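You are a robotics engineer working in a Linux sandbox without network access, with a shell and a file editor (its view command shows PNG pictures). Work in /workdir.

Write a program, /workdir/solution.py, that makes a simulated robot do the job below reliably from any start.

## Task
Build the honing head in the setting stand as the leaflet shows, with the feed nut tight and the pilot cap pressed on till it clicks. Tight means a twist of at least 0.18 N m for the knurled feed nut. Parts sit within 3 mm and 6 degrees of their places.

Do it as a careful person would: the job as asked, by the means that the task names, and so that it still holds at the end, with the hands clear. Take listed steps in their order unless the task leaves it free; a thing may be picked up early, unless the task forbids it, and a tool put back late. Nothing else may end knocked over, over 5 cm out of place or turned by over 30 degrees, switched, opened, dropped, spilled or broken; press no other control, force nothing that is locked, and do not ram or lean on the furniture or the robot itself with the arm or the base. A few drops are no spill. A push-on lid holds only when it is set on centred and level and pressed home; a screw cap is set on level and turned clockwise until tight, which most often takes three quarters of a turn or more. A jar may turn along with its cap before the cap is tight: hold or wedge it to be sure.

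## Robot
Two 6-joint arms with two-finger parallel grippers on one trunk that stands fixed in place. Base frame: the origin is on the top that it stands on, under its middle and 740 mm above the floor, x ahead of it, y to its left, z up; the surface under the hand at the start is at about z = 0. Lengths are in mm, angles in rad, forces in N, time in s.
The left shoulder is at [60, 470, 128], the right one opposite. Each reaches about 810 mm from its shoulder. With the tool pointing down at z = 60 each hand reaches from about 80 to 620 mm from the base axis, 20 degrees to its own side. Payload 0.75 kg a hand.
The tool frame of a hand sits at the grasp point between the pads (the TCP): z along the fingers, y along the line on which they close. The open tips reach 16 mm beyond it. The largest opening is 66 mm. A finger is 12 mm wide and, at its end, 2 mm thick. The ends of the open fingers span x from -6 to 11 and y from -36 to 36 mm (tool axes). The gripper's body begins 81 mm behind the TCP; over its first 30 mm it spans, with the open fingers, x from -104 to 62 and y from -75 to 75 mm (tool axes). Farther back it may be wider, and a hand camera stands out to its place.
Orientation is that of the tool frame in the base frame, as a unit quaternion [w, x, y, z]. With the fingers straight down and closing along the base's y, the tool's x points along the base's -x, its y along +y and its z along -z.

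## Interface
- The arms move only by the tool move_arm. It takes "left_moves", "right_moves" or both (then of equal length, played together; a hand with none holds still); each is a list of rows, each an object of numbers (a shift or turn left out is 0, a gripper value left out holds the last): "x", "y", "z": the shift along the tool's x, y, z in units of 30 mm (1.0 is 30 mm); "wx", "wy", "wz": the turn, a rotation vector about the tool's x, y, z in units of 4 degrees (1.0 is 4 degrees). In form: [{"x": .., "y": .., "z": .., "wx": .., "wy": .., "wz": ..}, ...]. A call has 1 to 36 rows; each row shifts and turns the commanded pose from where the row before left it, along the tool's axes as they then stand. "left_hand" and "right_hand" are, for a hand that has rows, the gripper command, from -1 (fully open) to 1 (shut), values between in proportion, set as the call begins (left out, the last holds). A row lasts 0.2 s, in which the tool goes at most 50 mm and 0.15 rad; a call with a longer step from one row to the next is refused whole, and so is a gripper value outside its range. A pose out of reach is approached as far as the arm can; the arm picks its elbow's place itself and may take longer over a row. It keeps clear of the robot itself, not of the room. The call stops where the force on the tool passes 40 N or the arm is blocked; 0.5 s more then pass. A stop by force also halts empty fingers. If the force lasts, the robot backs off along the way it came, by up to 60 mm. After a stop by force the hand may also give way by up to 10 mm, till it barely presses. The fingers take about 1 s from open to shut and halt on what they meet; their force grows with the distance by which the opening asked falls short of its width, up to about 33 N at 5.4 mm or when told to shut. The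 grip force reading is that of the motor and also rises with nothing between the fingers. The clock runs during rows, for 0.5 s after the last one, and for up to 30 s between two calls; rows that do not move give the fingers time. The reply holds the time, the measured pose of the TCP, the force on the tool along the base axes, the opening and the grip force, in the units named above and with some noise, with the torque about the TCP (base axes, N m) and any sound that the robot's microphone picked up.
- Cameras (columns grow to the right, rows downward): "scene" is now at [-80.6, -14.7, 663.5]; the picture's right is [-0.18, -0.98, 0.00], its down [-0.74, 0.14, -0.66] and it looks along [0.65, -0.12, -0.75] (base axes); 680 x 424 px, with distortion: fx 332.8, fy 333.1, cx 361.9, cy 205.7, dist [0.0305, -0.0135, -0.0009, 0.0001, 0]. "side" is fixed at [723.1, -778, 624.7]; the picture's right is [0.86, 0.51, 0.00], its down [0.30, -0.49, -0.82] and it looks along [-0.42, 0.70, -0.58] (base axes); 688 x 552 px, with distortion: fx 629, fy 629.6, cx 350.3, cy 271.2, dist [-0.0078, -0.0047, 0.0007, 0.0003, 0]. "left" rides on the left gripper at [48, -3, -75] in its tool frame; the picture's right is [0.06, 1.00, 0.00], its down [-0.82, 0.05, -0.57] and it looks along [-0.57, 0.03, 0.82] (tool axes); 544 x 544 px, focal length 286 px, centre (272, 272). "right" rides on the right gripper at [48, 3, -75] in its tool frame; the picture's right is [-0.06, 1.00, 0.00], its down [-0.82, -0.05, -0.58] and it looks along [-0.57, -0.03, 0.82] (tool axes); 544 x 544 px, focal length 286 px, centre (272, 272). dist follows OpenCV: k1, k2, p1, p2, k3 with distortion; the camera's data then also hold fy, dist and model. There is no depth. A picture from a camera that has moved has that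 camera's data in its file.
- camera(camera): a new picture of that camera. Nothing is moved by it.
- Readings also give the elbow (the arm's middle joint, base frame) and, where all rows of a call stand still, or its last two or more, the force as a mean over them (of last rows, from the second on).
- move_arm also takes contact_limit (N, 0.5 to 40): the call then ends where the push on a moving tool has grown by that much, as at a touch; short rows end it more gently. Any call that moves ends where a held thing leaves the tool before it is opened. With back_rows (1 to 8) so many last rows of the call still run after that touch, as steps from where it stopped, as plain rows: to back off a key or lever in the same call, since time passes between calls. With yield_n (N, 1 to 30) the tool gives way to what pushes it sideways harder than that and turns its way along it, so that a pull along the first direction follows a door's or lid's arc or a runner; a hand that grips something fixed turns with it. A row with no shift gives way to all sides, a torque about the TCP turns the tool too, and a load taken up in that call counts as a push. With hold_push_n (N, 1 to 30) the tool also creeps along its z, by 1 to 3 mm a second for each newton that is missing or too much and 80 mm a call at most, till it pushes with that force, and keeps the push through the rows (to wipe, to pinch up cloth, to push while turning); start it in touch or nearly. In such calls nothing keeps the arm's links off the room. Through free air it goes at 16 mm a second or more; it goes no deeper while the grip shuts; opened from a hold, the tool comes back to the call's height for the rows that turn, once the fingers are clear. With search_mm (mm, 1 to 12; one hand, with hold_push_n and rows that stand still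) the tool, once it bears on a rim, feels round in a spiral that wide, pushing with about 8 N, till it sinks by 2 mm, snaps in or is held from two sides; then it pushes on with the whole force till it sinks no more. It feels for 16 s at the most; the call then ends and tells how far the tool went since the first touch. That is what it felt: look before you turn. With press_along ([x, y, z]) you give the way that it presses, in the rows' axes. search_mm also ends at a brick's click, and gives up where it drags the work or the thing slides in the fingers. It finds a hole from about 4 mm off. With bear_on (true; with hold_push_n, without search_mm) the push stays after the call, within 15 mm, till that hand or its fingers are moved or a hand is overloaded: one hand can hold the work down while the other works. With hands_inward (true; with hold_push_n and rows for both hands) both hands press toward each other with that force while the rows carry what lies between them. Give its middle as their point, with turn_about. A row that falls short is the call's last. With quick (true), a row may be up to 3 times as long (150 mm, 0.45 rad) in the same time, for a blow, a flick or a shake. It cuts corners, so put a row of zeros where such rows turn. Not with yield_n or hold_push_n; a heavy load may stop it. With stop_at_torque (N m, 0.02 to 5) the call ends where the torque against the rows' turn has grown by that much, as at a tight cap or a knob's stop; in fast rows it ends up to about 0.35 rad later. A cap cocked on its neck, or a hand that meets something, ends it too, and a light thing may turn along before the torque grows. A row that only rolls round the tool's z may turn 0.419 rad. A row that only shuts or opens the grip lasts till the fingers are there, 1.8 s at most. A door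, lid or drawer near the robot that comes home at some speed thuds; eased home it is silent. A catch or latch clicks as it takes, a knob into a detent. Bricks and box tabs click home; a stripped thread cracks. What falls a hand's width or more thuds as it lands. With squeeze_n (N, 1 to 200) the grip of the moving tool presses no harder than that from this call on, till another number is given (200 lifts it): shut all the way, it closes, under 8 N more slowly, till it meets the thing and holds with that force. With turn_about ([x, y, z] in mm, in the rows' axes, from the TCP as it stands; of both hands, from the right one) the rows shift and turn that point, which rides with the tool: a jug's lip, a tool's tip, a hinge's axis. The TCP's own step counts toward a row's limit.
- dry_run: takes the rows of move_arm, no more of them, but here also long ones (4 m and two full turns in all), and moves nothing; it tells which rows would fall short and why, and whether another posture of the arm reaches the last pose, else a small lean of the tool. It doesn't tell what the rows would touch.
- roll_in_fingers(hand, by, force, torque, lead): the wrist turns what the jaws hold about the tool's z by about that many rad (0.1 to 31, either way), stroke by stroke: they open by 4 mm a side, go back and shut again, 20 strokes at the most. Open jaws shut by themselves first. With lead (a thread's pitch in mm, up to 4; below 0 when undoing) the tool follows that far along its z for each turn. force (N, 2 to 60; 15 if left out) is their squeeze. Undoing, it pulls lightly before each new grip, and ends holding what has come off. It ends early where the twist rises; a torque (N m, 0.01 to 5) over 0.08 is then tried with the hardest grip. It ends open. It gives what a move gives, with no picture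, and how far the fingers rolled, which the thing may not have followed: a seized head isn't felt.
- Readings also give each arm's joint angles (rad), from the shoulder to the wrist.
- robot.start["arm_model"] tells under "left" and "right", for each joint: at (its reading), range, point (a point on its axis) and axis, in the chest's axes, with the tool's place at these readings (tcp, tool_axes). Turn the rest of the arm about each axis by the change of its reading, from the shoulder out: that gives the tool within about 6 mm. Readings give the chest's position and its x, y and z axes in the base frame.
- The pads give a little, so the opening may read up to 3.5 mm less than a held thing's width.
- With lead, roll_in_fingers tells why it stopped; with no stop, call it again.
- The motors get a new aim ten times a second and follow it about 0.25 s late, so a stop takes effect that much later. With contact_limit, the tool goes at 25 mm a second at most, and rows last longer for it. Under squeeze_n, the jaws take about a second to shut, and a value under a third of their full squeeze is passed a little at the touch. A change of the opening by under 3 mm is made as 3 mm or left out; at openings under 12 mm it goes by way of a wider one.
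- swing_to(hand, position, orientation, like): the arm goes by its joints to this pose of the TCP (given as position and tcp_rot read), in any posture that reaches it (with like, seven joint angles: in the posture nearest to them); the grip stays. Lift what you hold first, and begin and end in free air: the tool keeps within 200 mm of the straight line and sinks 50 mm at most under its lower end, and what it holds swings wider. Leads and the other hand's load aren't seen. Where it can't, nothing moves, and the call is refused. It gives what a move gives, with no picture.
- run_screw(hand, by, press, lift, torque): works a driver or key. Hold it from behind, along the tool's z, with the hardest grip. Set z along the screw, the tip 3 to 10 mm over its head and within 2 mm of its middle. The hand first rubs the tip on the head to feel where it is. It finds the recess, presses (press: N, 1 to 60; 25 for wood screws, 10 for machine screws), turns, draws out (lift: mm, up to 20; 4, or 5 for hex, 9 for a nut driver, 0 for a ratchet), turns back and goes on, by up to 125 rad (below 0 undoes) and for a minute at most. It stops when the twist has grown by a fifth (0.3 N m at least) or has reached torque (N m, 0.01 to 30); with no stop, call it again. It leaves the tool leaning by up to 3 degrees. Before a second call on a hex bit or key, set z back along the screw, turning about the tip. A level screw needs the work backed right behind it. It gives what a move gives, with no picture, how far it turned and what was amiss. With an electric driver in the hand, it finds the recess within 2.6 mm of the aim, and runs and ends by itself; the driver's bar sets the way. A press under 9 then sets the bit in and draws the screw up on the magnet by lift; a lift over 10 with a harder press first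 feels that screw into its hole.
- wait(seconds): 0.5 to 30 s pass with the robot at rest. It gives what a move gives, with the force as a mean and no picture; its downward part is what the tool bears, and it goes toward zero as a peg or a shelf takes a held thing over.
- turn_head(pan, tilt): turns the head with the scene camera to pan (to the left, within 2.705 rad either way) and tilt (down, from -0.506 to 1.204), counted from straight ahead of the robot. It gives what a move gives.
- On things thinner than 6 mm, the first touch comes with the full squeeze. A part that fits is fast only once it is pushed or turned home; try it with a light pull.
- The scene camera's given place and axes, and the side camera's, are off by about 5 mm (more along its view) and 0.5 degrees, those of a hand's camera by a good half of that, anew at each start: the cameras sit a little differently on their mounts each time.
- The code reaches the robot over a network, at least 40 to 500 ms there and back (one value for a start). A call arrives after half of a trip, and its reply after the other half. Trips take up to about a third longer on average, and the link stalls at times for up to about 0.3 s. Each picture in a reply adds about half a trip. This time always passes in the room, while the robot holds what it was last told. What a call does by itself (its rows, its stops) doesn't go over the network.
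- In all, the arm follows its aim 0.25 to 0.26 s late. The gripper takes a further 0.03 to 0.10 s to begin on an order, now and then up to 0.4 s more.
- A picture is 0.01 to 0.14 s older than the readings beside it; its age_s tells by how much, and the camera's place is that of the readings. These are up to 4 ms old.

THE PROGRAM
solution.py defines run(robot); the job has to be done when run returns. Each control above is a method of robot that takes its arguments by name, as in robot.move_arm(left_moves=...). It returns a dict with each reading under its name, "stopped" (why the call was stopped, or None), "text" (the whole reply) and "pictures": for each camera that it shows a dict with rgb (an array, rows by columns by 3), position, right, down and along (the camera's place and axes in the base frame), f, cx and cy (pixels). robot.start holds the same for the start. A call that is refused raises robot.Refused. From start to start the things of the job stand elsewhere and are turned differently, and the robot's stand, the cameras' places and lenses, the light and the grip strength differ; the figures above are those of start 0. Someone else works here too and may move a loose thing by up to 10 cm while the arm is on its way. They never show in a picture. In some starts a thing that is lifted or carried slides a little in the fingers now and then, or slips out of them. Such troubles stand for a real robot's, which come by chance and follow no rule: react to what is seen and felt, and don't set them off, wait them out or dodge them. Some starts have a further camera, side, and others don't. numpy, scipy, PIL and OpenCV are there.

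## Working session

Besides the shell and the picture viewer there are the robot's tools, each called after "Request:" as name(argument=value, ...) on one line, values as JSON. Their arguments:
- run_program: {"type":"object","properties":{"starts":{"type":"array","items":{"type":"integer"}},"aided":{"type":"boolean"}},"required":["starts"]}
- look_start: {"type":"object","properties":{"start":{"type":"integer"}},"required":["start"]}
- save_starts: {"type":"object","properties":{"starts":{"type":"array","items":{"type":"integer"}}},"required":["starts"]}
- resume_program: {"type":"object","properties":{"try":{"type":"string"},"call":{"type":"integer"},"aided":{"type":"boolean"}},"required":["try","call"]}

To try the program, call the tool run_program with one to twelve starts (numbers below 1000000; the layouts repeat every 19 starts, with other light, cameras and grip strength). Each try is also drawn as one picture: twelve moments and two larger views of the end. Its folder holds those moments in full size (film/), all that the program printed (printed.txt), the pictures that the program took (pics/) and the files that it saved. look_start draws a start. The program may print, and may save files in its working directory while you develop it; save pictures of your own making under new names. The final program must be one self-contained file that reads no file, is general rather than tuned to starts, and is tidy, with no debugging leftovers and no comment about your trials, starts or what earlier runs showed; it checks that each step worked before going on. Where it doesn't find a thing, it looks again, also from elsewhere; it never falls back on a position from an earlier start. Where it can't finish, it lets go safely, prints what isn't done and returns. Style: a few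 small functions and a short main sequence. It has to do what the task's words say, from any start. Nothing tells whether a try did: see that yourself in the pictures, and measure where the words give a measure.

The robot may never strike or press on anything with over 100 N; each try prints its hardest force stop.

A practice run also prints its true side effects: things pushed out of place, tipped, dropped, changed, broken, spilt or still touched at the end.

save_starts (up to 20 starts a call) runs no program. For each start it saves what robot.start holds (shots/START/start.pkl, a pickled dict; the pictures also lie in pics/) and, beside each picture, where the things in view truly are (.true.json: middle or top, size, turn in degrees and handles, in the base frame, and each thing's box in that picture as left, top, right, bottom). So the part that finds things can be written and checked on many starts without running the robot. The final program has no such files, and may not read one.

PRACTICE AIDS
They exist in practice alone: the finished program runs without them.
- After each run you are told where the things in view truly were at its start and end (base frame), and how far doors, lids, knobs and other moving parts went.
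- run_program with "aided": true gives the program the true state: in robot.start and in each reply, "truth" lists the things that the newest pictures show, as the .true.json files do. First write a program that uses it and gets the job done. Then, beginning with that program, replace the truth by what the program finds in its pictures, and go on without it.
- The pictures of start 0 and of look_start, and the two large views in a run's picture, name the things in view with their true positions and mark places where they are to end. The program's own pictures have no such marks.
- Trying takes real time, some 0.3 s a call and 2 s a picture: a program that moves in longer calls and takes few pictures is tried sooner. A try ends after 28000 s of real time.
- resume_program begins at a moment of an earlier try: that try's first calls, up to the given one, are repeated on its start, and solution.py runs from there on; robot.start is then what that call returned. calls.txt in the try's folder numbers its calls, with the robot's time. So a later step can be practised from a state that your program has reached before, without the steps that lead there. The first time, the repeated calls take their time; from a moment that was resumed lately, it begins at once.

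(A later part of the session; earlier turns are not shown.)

Request:
run_program(starts=[117,134,135,136,137,138,146,147,148,149,150,151], aided=true)

```text
start 117: the program ran to its end; ended at 800 s after 474 calls; force stops 0; side effects: head keeper is still touched; picture: runs/031_start117/film.png
truly, at the start (base frame, mm): head body middle [315.0, 79.0, 78.0], turned -14.0 degrees; honing stone middle [240.0, 165.0, 37.0], turned 180.0 degrees; honing stone middle [240.0, 115.0, 37.0], turned 180.0 degrees; honing stone middle [240.0, 65.0, 37.0], turned 180.0 degrees; honing stone middle [240.0, 15.0, 37.0], turned 180.0 degrees; expander cone middle [198.0, -90.0, 25.0], turned 9.0 degrees; retaining cup middle [309.0, -52.0, 8.0], turned 174.0 degrees; feed spring middle [185.0, -411.0, 9.0], turned 163.0 degrees; thrust washer middle [350.0, -450.0, 21.0], turned -90.0 degrees; knurled feed nut middle [192.0, -148.0, 7.0], turned 176.0 degrees; pilot cap middle [285.0, -461.0, 9.0], turned 17.0 degrees; leaflet middle [554.0, -249.0, 133.0], turned -91.0 degrees
truly, at the end (base frame, mm): head body middle [270.0, -150.0, 94.0], turned 0.0 degrees; honing stone middle [270.0, -168.0, 79.0], turned -90.0 degrees; honing stone middle [270.0, -133.0, 79.0], turned 90.0 degrees; honing stone middle [288.0, -150.0, 79.0], turned 0.0 degrees; honing stone middle [252.0, -150.0, 79.0], turned -178.0 degrees; expander cone middle [270.0, -151.0, 95.0], turned -10.0 degrees; retaining cup middle [291.0, -441.0, 312.0], turned -39.0 degrees; feed spring middle [185.0, -411.0, 9.0], turned 163.0 degrees; thrust washer middle [350.0, -450.0, 21.0], turned -90.0 degrees; knurled feed nut middle [192.0, -148.0, 7.0], turned 176.0 degrees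; pilot cap middle [285.0, -461.0, 9.0], turned 17.0 degrees; leaflet middle [554.0, -249.0, 133.0], turned -91.0 degrees
setting in the stone: stopped in row 3 (right hand): the held thing left the tool; the commanded pose is now the measured one
setting in the stone: the fingers did not close on it
setting in the cup: stopped in row 22 (right hand): the held thing left the tool; the commanded pose is now the measured one
setting in the cup: it does not go in
setting in the cup: there is no place to set it down
setting in the cup: there is no place to set it down
setting in the cup: there is no place to set it down
setting in the cup: there is no place to set it down
setting in the cup: there is no place to set it down
setting in the cup: there is no place to set it down
setting in the cup: there is no place to set it down
setting in the cup: there is no place to set it down
letting go: there is no place to set it down
letting go: there is no place to set it down
letting go: there is no place to set it down
letting go: there is no place to set it down
letting go: there is no place to set it down
letting go: there is no place to set it down
letting go: there is no place to set it down
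letting go: there is no place to set it down
letting go: there is no place to set it down
letting go: there is no place to set it down
not done: setting in the cup, setting in the spring, setting in the washer, setting in the nut, tightening the nut, setting in the cap, pressing the cap on

start 134: the program ran to its end; ended at 846 s after 534 calls; force stops 0; side effects: none; picture: runs/031_start134/film.png
truly, at the start (base frame, mm): head body middle [193.0, 107.0, 78.0], turned 30.0 degrees; honing stone middle [240.0, 215.0, 37.0], turned 180.0 degrees; honing stone middle [240.0, 165.0, 37.0], turned 180.0 degrees; honing stone middle [240.0, 115.0, 37.0], turned 180.0 degrees; honing stone middle [240.0, 65.0, 37.0], turned 180.0 degrees; expander cone middle [235.0, -248.0, 25.0], turned 168.0 degrees; retaining cup middle [203.0, -517.0, 8.0], turned -85.0 degrees; feed spring middle [443.0, -166.0, 9.0], turned -167.0 degrees; thrust washer middle [350.0, -400.0, 21.0], turned -90.0 degrees; knurled feed nut middle [380.0, -31.0, 7.0], turned 164.0 degrees; pilot cap middle [308.0, -214.0, 9.0], turned -18.0 degrees
truly, at the end (base frame, mm): head body middle [270.0, -100.0, 94.0], turned -3.0 degrees; honing stone middle [270.0, -117.0, 79.0], turned -93.0 degrees; honing stone middle [271.0, -82.0, 79.0], turned 87.0 degrees; honing stone middle [252.0, -99.0, 79.0], turned 177.0 degrees; honing stone middle [288.0, -101.0, 79.0], turned -3.0 degrees; expander cone middle [270.0, -100.0, 95.0], turned 166.0 degrees; retaining cup middle [270.0, -101.0, 108.0], turned -43.0 degrees; thrust washer middle [270.0, -100.0, 141.0], turned -34.0 degrees; knurled feed nut middle [270.0, -100.0, 151.0], turned 123.0 degrees; pilot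 cap middle [270.0, -100.0, 172.0], turned -3.0 degrees
done

start 135: the program ran to its end; ended at 865 s after 554 calls; force stops 0; side effects: none; picture: runs/031_start135/film.png
truly, at the start (base frame, mm): head body middle [126.0, 300.0, 78.0], turned -11.0 degrees; honing stone middle [190.0, 265.0, 37.0], turned -180.0 degrees; honing stone middle [190.0, 215.0, 37.0], turned -180.0 degrees; honing stone middle [190.0, 165.0, 37.0], turned -180.0 degrees; honing stone middle [190.0, 115.0, 37.0], turned -180.0 degrees; expander cone middle [78.0, -70.0, 25.0], turned -31.0 degrees; retaining cup middle [188.0, -344.0, 8.0], turned -163.0 degrees; feed spring middle [225.0, -166.0, 9.0], turned 53.0 degrees; thrust washer middle [300.0, -350.0, 21.0], turned -90.0 degrees; knurled feed nut middle [357.0, -281.0, 7.0], turned -20.0 degrees; pilot cap middle [4.0, -237.0, 9.0], turned 8.0 degrees; leaflet middle [528.0, -55.0, 133.0], turned -85.0 degrees
truly, at the end (base frame, mm): head body middle [220.0, -50.0, 94.0], turned -3.0 degrees; honing stone middle [238.0, -51.0, 79.0], turned -3.0 degrees; honing stone middle [219.0, -68.0, 79.0], turned -93.0 degrees; honing stone middle [221.0, -32.0, 79.0], turned 87.0 degrees; honing stone middle [202.0, -49.0, 79.0], turned 177.0 degrees; expander cone middle [220.0, -50.0, 95.0], turned 27.0 degrees; retaining cup middle [219.0, -51.0, 108.0], turned -165.0 degrees; feed spring middle [220.0, -50.0, 129.0], turned 49.0 degrees; thrust washer middle [220.0, -50.0, 141.0], turned -63.0 degrees; knurled feed nut middle [220.0, -50.0, 151.0], turned -16.0 degrees; pilot cap middle [220.0, -50.0, 172.0], turned -26.0 degrees
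done

start 136: the program ran to its end; ended at 886 s after 551 calls; force stops 0; side effects: none; picture: runs/031_start136/film.png
truly, at the start (base frame, mm): head body middle [315.0, 79.0, 78.0], turned -14.0 degrees; honing stone middle [240.0, 165.0, 37.0], turned -180.0 degrees; honing stone middle [240.0, 115.0, 37.0], turned -180.0 degrees; honing stone middle [240.0, 65.0, 37.0], turned -180.0 degrees; honing stone middle [240.0, 15.0, 37.0], turned -180.0 degrees; expander cone middle [198.0, -90.0, 25.0], turned 9.0 degrees; retaining cup middle [309.0, -52.0, 8.0], turned 174.0 degrees; feed spring middle [185.0, -411.0, 9.0], turned 163.0 degrees; thrust washer middle [350.0, -450.0, 21.0], turned -90.0 degrees; knurled feed nut middle [192.0, -148.0, 7.0], turned 176.0 degrees; pilot cap middle [285.0, -461.0, 9.0], turned 17.0 degrees; leaflet middle [554.0, -248.0, 133.0], turned -91.0 degrees
truly, at the end (base frame, mm): head body middle [270.0, -150.0, 94.0], turned -3.0 degrees; honing stone middle [269.0, -167.0, 79.0], turned -93.0 degrees; honing stone middle [271.0, -133.0, 79.0], turned 87.0 degrees; honing stone middle [287.0, -151.0, 79.0], turned -3.0 degrees; honing stone middle [252.0, -149.0, 79.0], turned 178.0 degrees; expander cone middle [270.0, -150.0, 95.0], turned -10.0 degrees; retaining cup middle [269.0, -150.0, 108.0], turned 154.0 degrees; feed spring middle [270.0, -151.0, 129.0], turned -171.0 degrees; thrust washer middle [270.0, -150.0, 141.0], turned -34.0 degrees; knurled feed nut middle [270.0, -150.0, 151.0], turned 70.0 degrees; pilot cap middle [270.0, -150.0, 172.0], turned 74.0 degrees; leaflet middle [554.0, -248.0, 133.0], turned -91.0 degrees
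setting in the nut: it is not where it was seen
done

start 137: the program ran to its end; ended at 1027 s after 727 calls; force stops 0; side effects: none; picture: runs/031_start137/film.png
truly, at the start (base frame, mm): head body middle [96.0, -14.0, 78.0], turned -129.0 degrees; honing stone middle [190.0, 265.0, 37.0], turned 180.0 degrees; honing stone middle [190.0, 215.0, 37.0], turned 180.0 degrees; honing stone middle [190.0, 165.0, 37.0], turned 180.0 degrees; honing stone middle [190.0, 115.0, 37.0], turned 180.0 degrees; expander cone middle [49.0, -351.0, 25.0], turned -1.0 degrees; retaining cup middle [292.0, 27.0, 8.0], turned -114.0 degrees; feed spring middle [161.0, -79.0, 9.0], turned 65.0 degrees; thrust washer middle [300.0, -350.0, 21.0], turned -90.0 degrees; knurled feed nut middle [233.0, -373.0, 7.0], turned 135.0 degrees; pilot cap middle [154.0, -150.0, 9.0], turned 46.0 degrees; leaflet middle [483.0, -57.0, 133.0], turned -87.0 degrees
truly, at the end (base frame, mm): head body middle [220.0, -50.0, 94.0], turned 177.0 degrees; honing stone middle [237.0, -51.0, 79.0], turned -3.0 degrees; honing stone middle [219.0, -67.0, 79.0], turned -93.0 degrees; honing stone middle [221.0, -32.0, 79.0], turned 87.0 degrees; honing stone middle [202.0, -49.0, 79.0], turned 177.0 degrees; expander cone middle [220.0, -50.0, 95.0], turned 54.0 degrees; retaining cup middle [220.0, -51.0, 108.0], turned -117.0 degrees; feed spring middle [219.0, -50.0, 129.0], turned -104.0 degrees; thrust washer middle [220.0, -50.0, 141.0], turned -49.0 degrees; knurled feed nut middle [220.0, -50.0, 151.0], turned 136.0 degrees; pilot cap middle [220.0, -50.0, 172.0], turned 33.0 degrees
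setting in the cone: the right arm did not get where it was sent
setting in the cone: the right arm did not get where it was sent
done

start 138: the program ran to its end; ended at 848 s after 496 calls; force stops 0; side effects: none; picture: runs/031_start138/film.png
truly, at the start (base frame, mm): head body middle [307.0, -78.0, 78.0], turned -124.0 degrees; honing stone middle [190.0, 265.0, 37.0], turned -180.0 degrees; honing stone middle [190.0, 215.0, 37.0], turned -180.0 degrees; honing stone middle [190.0, 165.0, 37.0], turned -180.0 degrees; honing stone middle [190.0, 115.0, 37.0], turned -180.0 degrees; expander cone middle [366.0, -74.0, 25.0], turned 166.0 degrees; retaining cup middle [101.0, -150.0, 8.0], turned 19.0 degrees; feed spring middle [364.0, -35.0, 9.0], turned 174.0 degrees; thrust washer middle [301.0, -290.0, 16.0], turned -90.0 degrees; knurled feed nut middle [41.0, -217.0, 7.0], turned -67.0 degrees; pilot cap middle [372.0, -196.0, 9.0], turned -164.0 degrees; leaflet middle [539.0, -82.0, 133.0], turned -95.0 degrees
truly, at the end (base frame, mm): head body middle [220.0, -50.0, 94.0], turned -93.0 degrees; honing stone middle [219.0, -68.0, 79.0], turned -93.0 degrees; honing stone middle [238.0, -51.0, 79.0], turned -3.0 degrees; honing stone middle [221.0, -32.0, 79.0], turned 87.0 degrees; honing stone middle [202.0, -49.0, 79.0], turned 178.0 degrees; expander cone middle [220.0, -50.0, 95.0], turned -168.0 degrees; retaining cup middle [219.0, -50.0, 108.0], turned 1.0 degrees; feed spring middle [220.0, -50.0, 129.0], turned -164.0 degrees; thrust washer middle [220.0, -50.0, 141.0], turned -13.0 degrees; knurled feed nut middle [220.0, -50.0, 151.0], turned -127.0 degrees; pilot cap middle [220.0, -50.0, 172.0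], turned -151.0 degrees
done

start 146: the program ran to its end; ended at 831 s after 529 calls; force stops 0; side effects: none; picture: runs/031_start146/film.png
truly, at the start (base frame, mm): head body middle [90.0, 32.0, 78.0], turned 50.0 degrees; honing stone middle [240.0, 215.0, 37.0], turned -180.0 degrees; honing stone middle [240.0, 165.0, 37.0], turned -180.0 degrees; honing stone middle [240.0, 115.0, 37.0], turned -180.0 degrees; honing stone middle [240.0, 65.0, 37.0], turned -180.0 degrees; expander cone middle [321.0, -28.0, 25.0], turned -20.0 degrees; retaining cup middle [389.0, -103.0, 8.0], turned 30.0 degrees; feed spring middle [201.0, -43.0, 9.0], turned -160.0 degrees; thrust washer middle [351.0, -352.0, 15.0], turned -97.0 degrees; knurled feed nut middle [365.0, -177.0, 7.0], turned -178.0 degrees; pilot cap middle [259.0, -183.0, 9.0], turned 85.0 degrees; leaflet middle [597.0, -127.0, 133.0], turned -85.0 degrees
truly, at the end (base frame, mm): head body middle [270.0, -100.0, 94.0], turned 87.0 degrees; honing stone middle [270.0, -117.0, 79.0], turned -93.0 degrees; honing stone middle [271.0, -82.0, 79.0], turned 87.0 degrees; honing stone middle [253.0, -99.0, 79.0], turned 177.0 degrees; honing stone middle [287.0, -101.0, 79.0], turned -3.0 degrees; expander cone middle [270.0, -100.0, 95.0], turned -21.0 degrees; retaining cup middle [269.0, -100.0, 108.0], turned 28.0 degrees; feed spring middle [270.0, -99.0, 129.0], turned 77.0 degrees; thrust washer middle [270.0, -99.0, 141.0], turned 47.0 degrees; knurled feed nut middle [270.0, -100.0, 151.0], turned 173.0 degrees; pilot cap middle [270.0, -100.0, 172.0], turned -155.0 degrees
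done

start 147: the program ran to its end; ended at 979 s after 641 calls; force stops 0; side effects: none; picture: runs/031_start147/film.png
truly, at the start (base frame, mm): head body middle [462.0, 124.0, 21.0], turned -93.0 degrees; honing stone middle [190.0, 265.0, 37.0], turned -180.0 degrees; honing stone middle [190.0, 215.0, 37.0], turned -180.0 degrees; honing stone middle [190.0, 165.0, 37.0], turned -180.0 degrees; honing stone middle [190.0, 115.0, 37.0], turned -180.0 degrees; expander cone middle [232.0, -229.0, 25.0], turned -3.0 degrees; retaining cup middle [300.0, -61.0, 8.0], turned -128.0 degrees; feed spring middle [209.0, -306.0, 9.0], turned -88.0 degrees; thrust washer middle [304.0, -255.0, 9.0], turned -85.0 degrees; knurled feed nut middle [368.0, -159.0, 7.0], turned -86.0 degrees; pilot cap middle [104.0, -309.0, 9.0], turned -147.0 degrees; leaflet middle [547.0, -129.0, 133.0], turned -88.0 degrees
truly, at the end (base frame, mm): head body middle [220.0, -50.0, 94.0], turned 177.0 degrees; honing stone middle [219.0, -67.0, 79.0], turned -93.0 degrees; honing stone middle [238.0, -51.0, 79.0], turned -4.0 degrees; honing stone middle [221.0, -32.0, 79.0], turned 87.0 degrees; honing stone middle [202.0, -49.0, 79.0], turned 177.0 degrees; expander cone middle [220.0, -50.0, 95.0], turned -4.0 degrees; retaining cup middle [219.0, -50.0, 108.0], turned -115.0 degrees; feed spring middle [220.0, -51.0, 129.0], turned -59.0 degrees; thrust washer middle [220.0, -50.0, 141.0], turned -70.0 degrees; knurled feed nut middle [220.0, -50.0, 151.0], turned -107.0 degrees; pilot cap middle [220.0, -50.0, 173.0], turned -130.0 degrees
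setting in the body: it does not go in
done

start 148: the program ran to its end; ended at 804 s after 420 calls; force stops 0; side effects: none; picture: runs/031_start148/film.png
truly, at the start (base frame, mm): head body middle [245.0, -125.0, 78.0], turned 54.0 degrees; honing stone middle [190.0, 265.0, 37.0], turned 180.0 degrees; honing stone middle [190.0, 215.0, 37.0], turned 180.0 degrees; honing stone middle [190.0, 165.0, 37.0], turned 180.0 degrees; honing stone middle [190.0, 115.0, 37.0], turned 180.0 degrees; expander cone middle [152.0, -78.0, 25.0], turned -40.0 degrees; retaining cup middle [525.0, -250.0, 8.0], turned 140.0 degrees; feed spring middle [178.0, -363.0, 9.0], turned 124.0 degrees; thrust washer middle [295.0, -328.0, 9.0], turned -89.0 degrees; knurled feed nut middle [427.0, -193.0, 7.0], turned -93.0 degrees; pilot cap middle [306.0, -149.0, 9.0], turned 71.0 degrees; leaflet middle [457.0, 78.0, 133.0], turned -83.0 degrees
truly, at the end (base frame, mm): head body middle [220.0, -50.0, 94.0], turned 90.0 degrees; honing stone middle [220.0, -67.0, 79.0], turned -90.0 degrees; honing stone middle [238.0, -50.0, 79.0], turned 0.0 degrees; honing stone middle [202.0, -50.0, 79.0], turned 179.0 degrees; honing stone middle [220.0, -32.0, 79.0], turned 89.0 degrees; expander cone middle [220.0, -50.0, 95.0], turned -131.0 degrees; retaining cup middle [220.0, -50.0, 108.0], turned 171.0 degrees; feed spring middle [178.0, -363.0, 9.0], turned 124.0 degrees; thrust washer middle [295.0, -328.0, 9.0], turned -89.0 degrees; knurled feed nut middle [427.0, -193.0, 7.0], turned -93.0 degrees; pilot cap middle [306.0, -149.0, 9.0], turned 71.0 degrees
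setting in the spring: the right arm did not get where it was sent
setting in the spring: the right arm did not get where it was sent
setting in the spring: the right arm did not get where it was sent
setting in the spring: the right arm did not get where it was sent
setting in the spring: the right arm did not get where it was sent
setting in the spring: the right arm did not get where it was sent
setting in the spring: the right arm did not get where it was sent
setting in the spring: the right arm did not get where it was sent
setting in the spring: the right arm did not get where it was sent
setting in the spring: the right arm did not get where it was sent
not done: setting in the spring, setting in the washer, setting in the nut, tightening the nut, setting in the cap, pressing the cap on

start 149: the program ran to its end; ended at 917 s after 593 calls; force stops 0; side effects: none; picture: runs/031_start149/film.png
truly, at the start (base frame, mm): head body middle [433.0, 20.0, 78.0], turned 67.0 degrees; honing stone middle [240.0, 265.0, 37.0], turned -180.0 degrees; honing stone middle [240.0, 215.0, 37.0], turned -180.0 degrees; honing stone middle [240.0, 165.0, 37.0], turned -180.0 degrees; honing stone middle [240.0, 115.0, 37.0], turned -180.0 degrees; expander cone middle [268.0, -346.0, 25.0], turned 142.0 degrees; retaining cup middle [243.0, -151.0, 8.0], turned 123.0 degrees; feed spring middle [178.0, -56.0, 9.0], turned 172.0 degrees; thrust washer middle [353.0, -334.0, 16.0], turned -94.0 degrees; knurled feed nut middle [207.0, -242.0, 7.0], turned 16.0 degrees; pilot cap middle [398.0, -227.0, 9.0], turned -76.0 degrees; leaflet middle [595.0, -31.0, 133.0], turned -93.0 degrees
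truly, at the end (base frame, mm): head body middle [270.0, -50.0, 94.0], turned -3.0 degrees; honing stone middle [269.0, -68.0, 79.0], turned -93.0 degrees; honing stone middle [288.0, -51.0, 79.0], turned -3.0 degrees; honing stone middle [252.0, -49.0, 79.0], turned 177.0 degrees; honing stone middle [271.0, -33.0, 79.0], turned 87.0 degrees; expander cone middle [270.0, -50.0, 95.0], turned 169.0 degrees; retaining cup middle [270.0, -50.0, 108.0], turned -106.0 degrees; feed spring middle [269.0, -50.0, 129.0], turned 93.0 degrees; thrust washer middle [269.0, -50.0, 141.0], turned -116.0 degrees; knurled feed nut middle [270.0, -50.0, 151.0], turned -5.0 degrees; pilot cap middle [270.0, -50.0, 172.0], turned -46.0 degrees
setting in the stone: stopped in row 3 (left hand): the held thing left the tool; the commanded pose is now the measured one
setting in the cup: stopped in row 3 (right hand): the held thing left the tool; the commanded pose is now the measured one
done

start 150: the program ran to its end; ended at 1233 s after 814 calls; force stops 0; side effects: none; picture: runs/031_start150/film.png
truly, at the start (base frame, mm): head body middle [313.0, -173.0, 78.0], turned 67.0 degrees; honing stone middle [140.0, 215.0, 37.0], turned 180.0 degrees; honing stone middle [140.0, 165.0, 37.0], turned 180.0 degrees; honing stone middle [140.0, 115.0, 37.0], turned 180.0 degrees; honing stone middle [140.0, 65.0, 37.0], turned 180.0 degrees; expander cone middle [84.0, -5.0, 25.0], turned -100.0 degrees; retaining cup middle [154.0, -228.0, 8.0], turned 175.0 degrees; feed spring middle [197.0, -410.0, 9.0], turned -23.0 degrees; thrust washer middle [250.0, -400.0, 21.0], turned -90.0 degrees; knurled feed nut middle [37.0, -147.0, 7.0], turned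 143.0 degrees; pilot cap middle [301.0, -358.0, 9.0], turned -7.0 degrees; leaflet middle [510.0, -129.0, 133.0], turned -92.0 degrees
truly, at the end (base frame, mm): head body middle [170.0, -100.0, 94.0], turned 87.0 degrees; honing stone middle [187.0, -101.0, 79.0], turned -3.0 degrees; honing stone middle [171.0, -82.0, 79.0], turned 87.0 degrees; honing stone middle [169.0, -118.0, 79.0], turned -93.0 degrees; honing stone middle [153.0, -99.0, 79.0], turned 177.0 degrees; expander cone middle [170.0, -100.0, 95.0], turned -26.0 degrees; retaining cup middle [170.0, -101.0, 108.0], turned 170.0 degrees; feed spring middle [171.0, -100.0, 129.0], turned 64.0 degrees; thrust washer middle [171.0, -100.0, 141.0], turned -47.0 degrees; knurled feed nut middle [170.0, -100.0, 151.0], turned 136.0 degrees; pilot cap middle [170.0, -100.0, 173.0], turned 38.0 degrees; leaflet middle [510.0, -129.0, 133.0], turned -92.0 degrees
setting in the spring: the right arm did not get where it was sent
setting in the spring: the right arm did not get where it was sent
setting in the spring: the right arm did not get where it was sent
setting in the spring: the right arm did not get where it was sent
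setting in the spring: the right arm did not get where it was sent
setting in the spring: the right arm did not get where it was sent
setting in the spring: the right arm did not get where it was sent
setting in the spring: the right arm did not get where it was sent
setting in the spring: the right arm did not get where it was sent
done

start 151: the program ran to its end; ended at 811 s after 505 calls; force stops 0; side effects: none; picture: runs/031_start151/film.png
truly, at the start (base frame, mm): head body middle [285.0, -12.0, 78.0], turned -89.0 degrees; honing stone middle [190.0, 265.0, 37.0], turned 180.0 degrees; honing stone middle [190.0, 215.0, 37.0], turned 180.0 degrees; honing stone middle [190.0, 165.0, 37.0], turned 180.0 degrees; honing stone middle [190.0, 115.0, 37.0], turned 180.0 degrees; expander cone middle [260.0, 46.0, 25.0], turned -66.0 degrees; retaining cup middle [66.0, -165.0, 8.0], turned -43.0 degrees; feed spring middle [325.0, -137.0, 9.0], turned 24.0 degrees; thrust washer middle [300.0, -350.0, 21.0], turned -90.0 degrees; knurled feed nut middle [348.0, -52.0, 7.0], turned 9.0 degrees; pilot cap middle [220.0, -285.0, 9.0], turned -96.0 degrees; leaflet middle [540.0, -47.0, 133.0], turned -92.0 degrees
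truly, at the end (base frame, mm): head body middle [220.0, -50.0, 94.0], turned -93.0 degrees; honing stone middle [219.0, -68.0, 79.0], turned -93.0 degrees; honing stone middle [238.0, -51.0, 79.0], turned -3.0 degrees; honing stone middle [221.0, -32.0, 79.0], turned 88.0 degrees; honing stone middle [203.0, -49.0, 79.0], turned 177.0 degrees; expander cone middle [220.0, -50.0, 95.0], turned -69.0 degrees; retaining cup middle [219.0, -50.0, 108.0], turned -88.0 degrees; feed spring middle [220.0, -51.0, 129.0], turned 37.0 degrees; thrust washer middle [221.0, -50.0, 141.0], turned -67.0 degrees; knurled feed nut middle [220.0, -50.0, 151.0], turned 5.0 degrees; pilot cap middle [220.0, -50.0, 172.0], turned -63.0 degrees
done
```

```bash
cd /workdir; ls dev dev/src; wc -l dev/src/*
```

```text
dev:
build.py
c1.py
cols.pkl
crop.py
d1.py
dbg.py
e1.py
e2.py
e3.py
e4.py
e5.py
e6.py
ed.py
env.py
exams.pkl
g1.py
g2.py
g3.py
g4.py
g5.py
g6.py
geo.py
h_body.pkl
h_cap.pkl
h_cone.pkl
h_cup.pkl
h_nut.pkl
h_spring.pkl
h_stone.pkl
h_washer.pkl
held.pkl
k1.py
k2.py
k3.py
k4.py
k5.py
keepout.pkl
kin.py
kin_7_0.pkl
kin_7_12.pkl
lg.sh
lib0.py
lib1.py
logs.py
o1.txt
o2.txt
pnp.py
q1.py
q10.py
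q2.py
q3.py
q4.py
q5.py
q6.py
q7.py
q8.py
q9.py
rp.py
s1.py
s2.py
s3.py
s4.py
scenes.pkl
seg.sh
sheet.py
src
src_021
src_023
src_024
src_025
src_027
src_031
t1.py
t2.py
t3.py
t4.py
t5.py
t6.py
t7.py
truthcell.py
u1.py
u10.py
u11.py
u2.py
u3.py
u4.py
u5.py
u6.py
u7.py
u8.py
u9.py
v1.py
v2.py
v3.py
v4.py
v5.py
v6.py
vis.py
w1.py
w2.py
w3.py
w4.py
x1.py
x2.py
x3.py
x3a.py
x4a.py
x4b.py
x4c.py
x4d.py
x4e.py
x5.py
x6.py
x7.py
x8.py
x_dry.py

dev/src:
a_math.py
b_shapes.py
c_vision.py
d_arm.py
e_calib.py
f_cell.py
g_plan.py
h0_colour.py
h_find.py
i_steps.py
j_main.py
   96 dev/src/a_math.py
  316 dev/src/b_shapes.py
  200 dev/src/c_vision.py
  237 dev/src/d_arm.py
   69 dev/src/e_calib.py
  129 dev/src/f_cell.py
  199 dev/src/g_plan.py
   73 dev/src/h0_colour.py
  254 dev/src/h_find.py
  278 dev/src/i_steps.py
   60 dev/src/j_main.py
 1911 total
```

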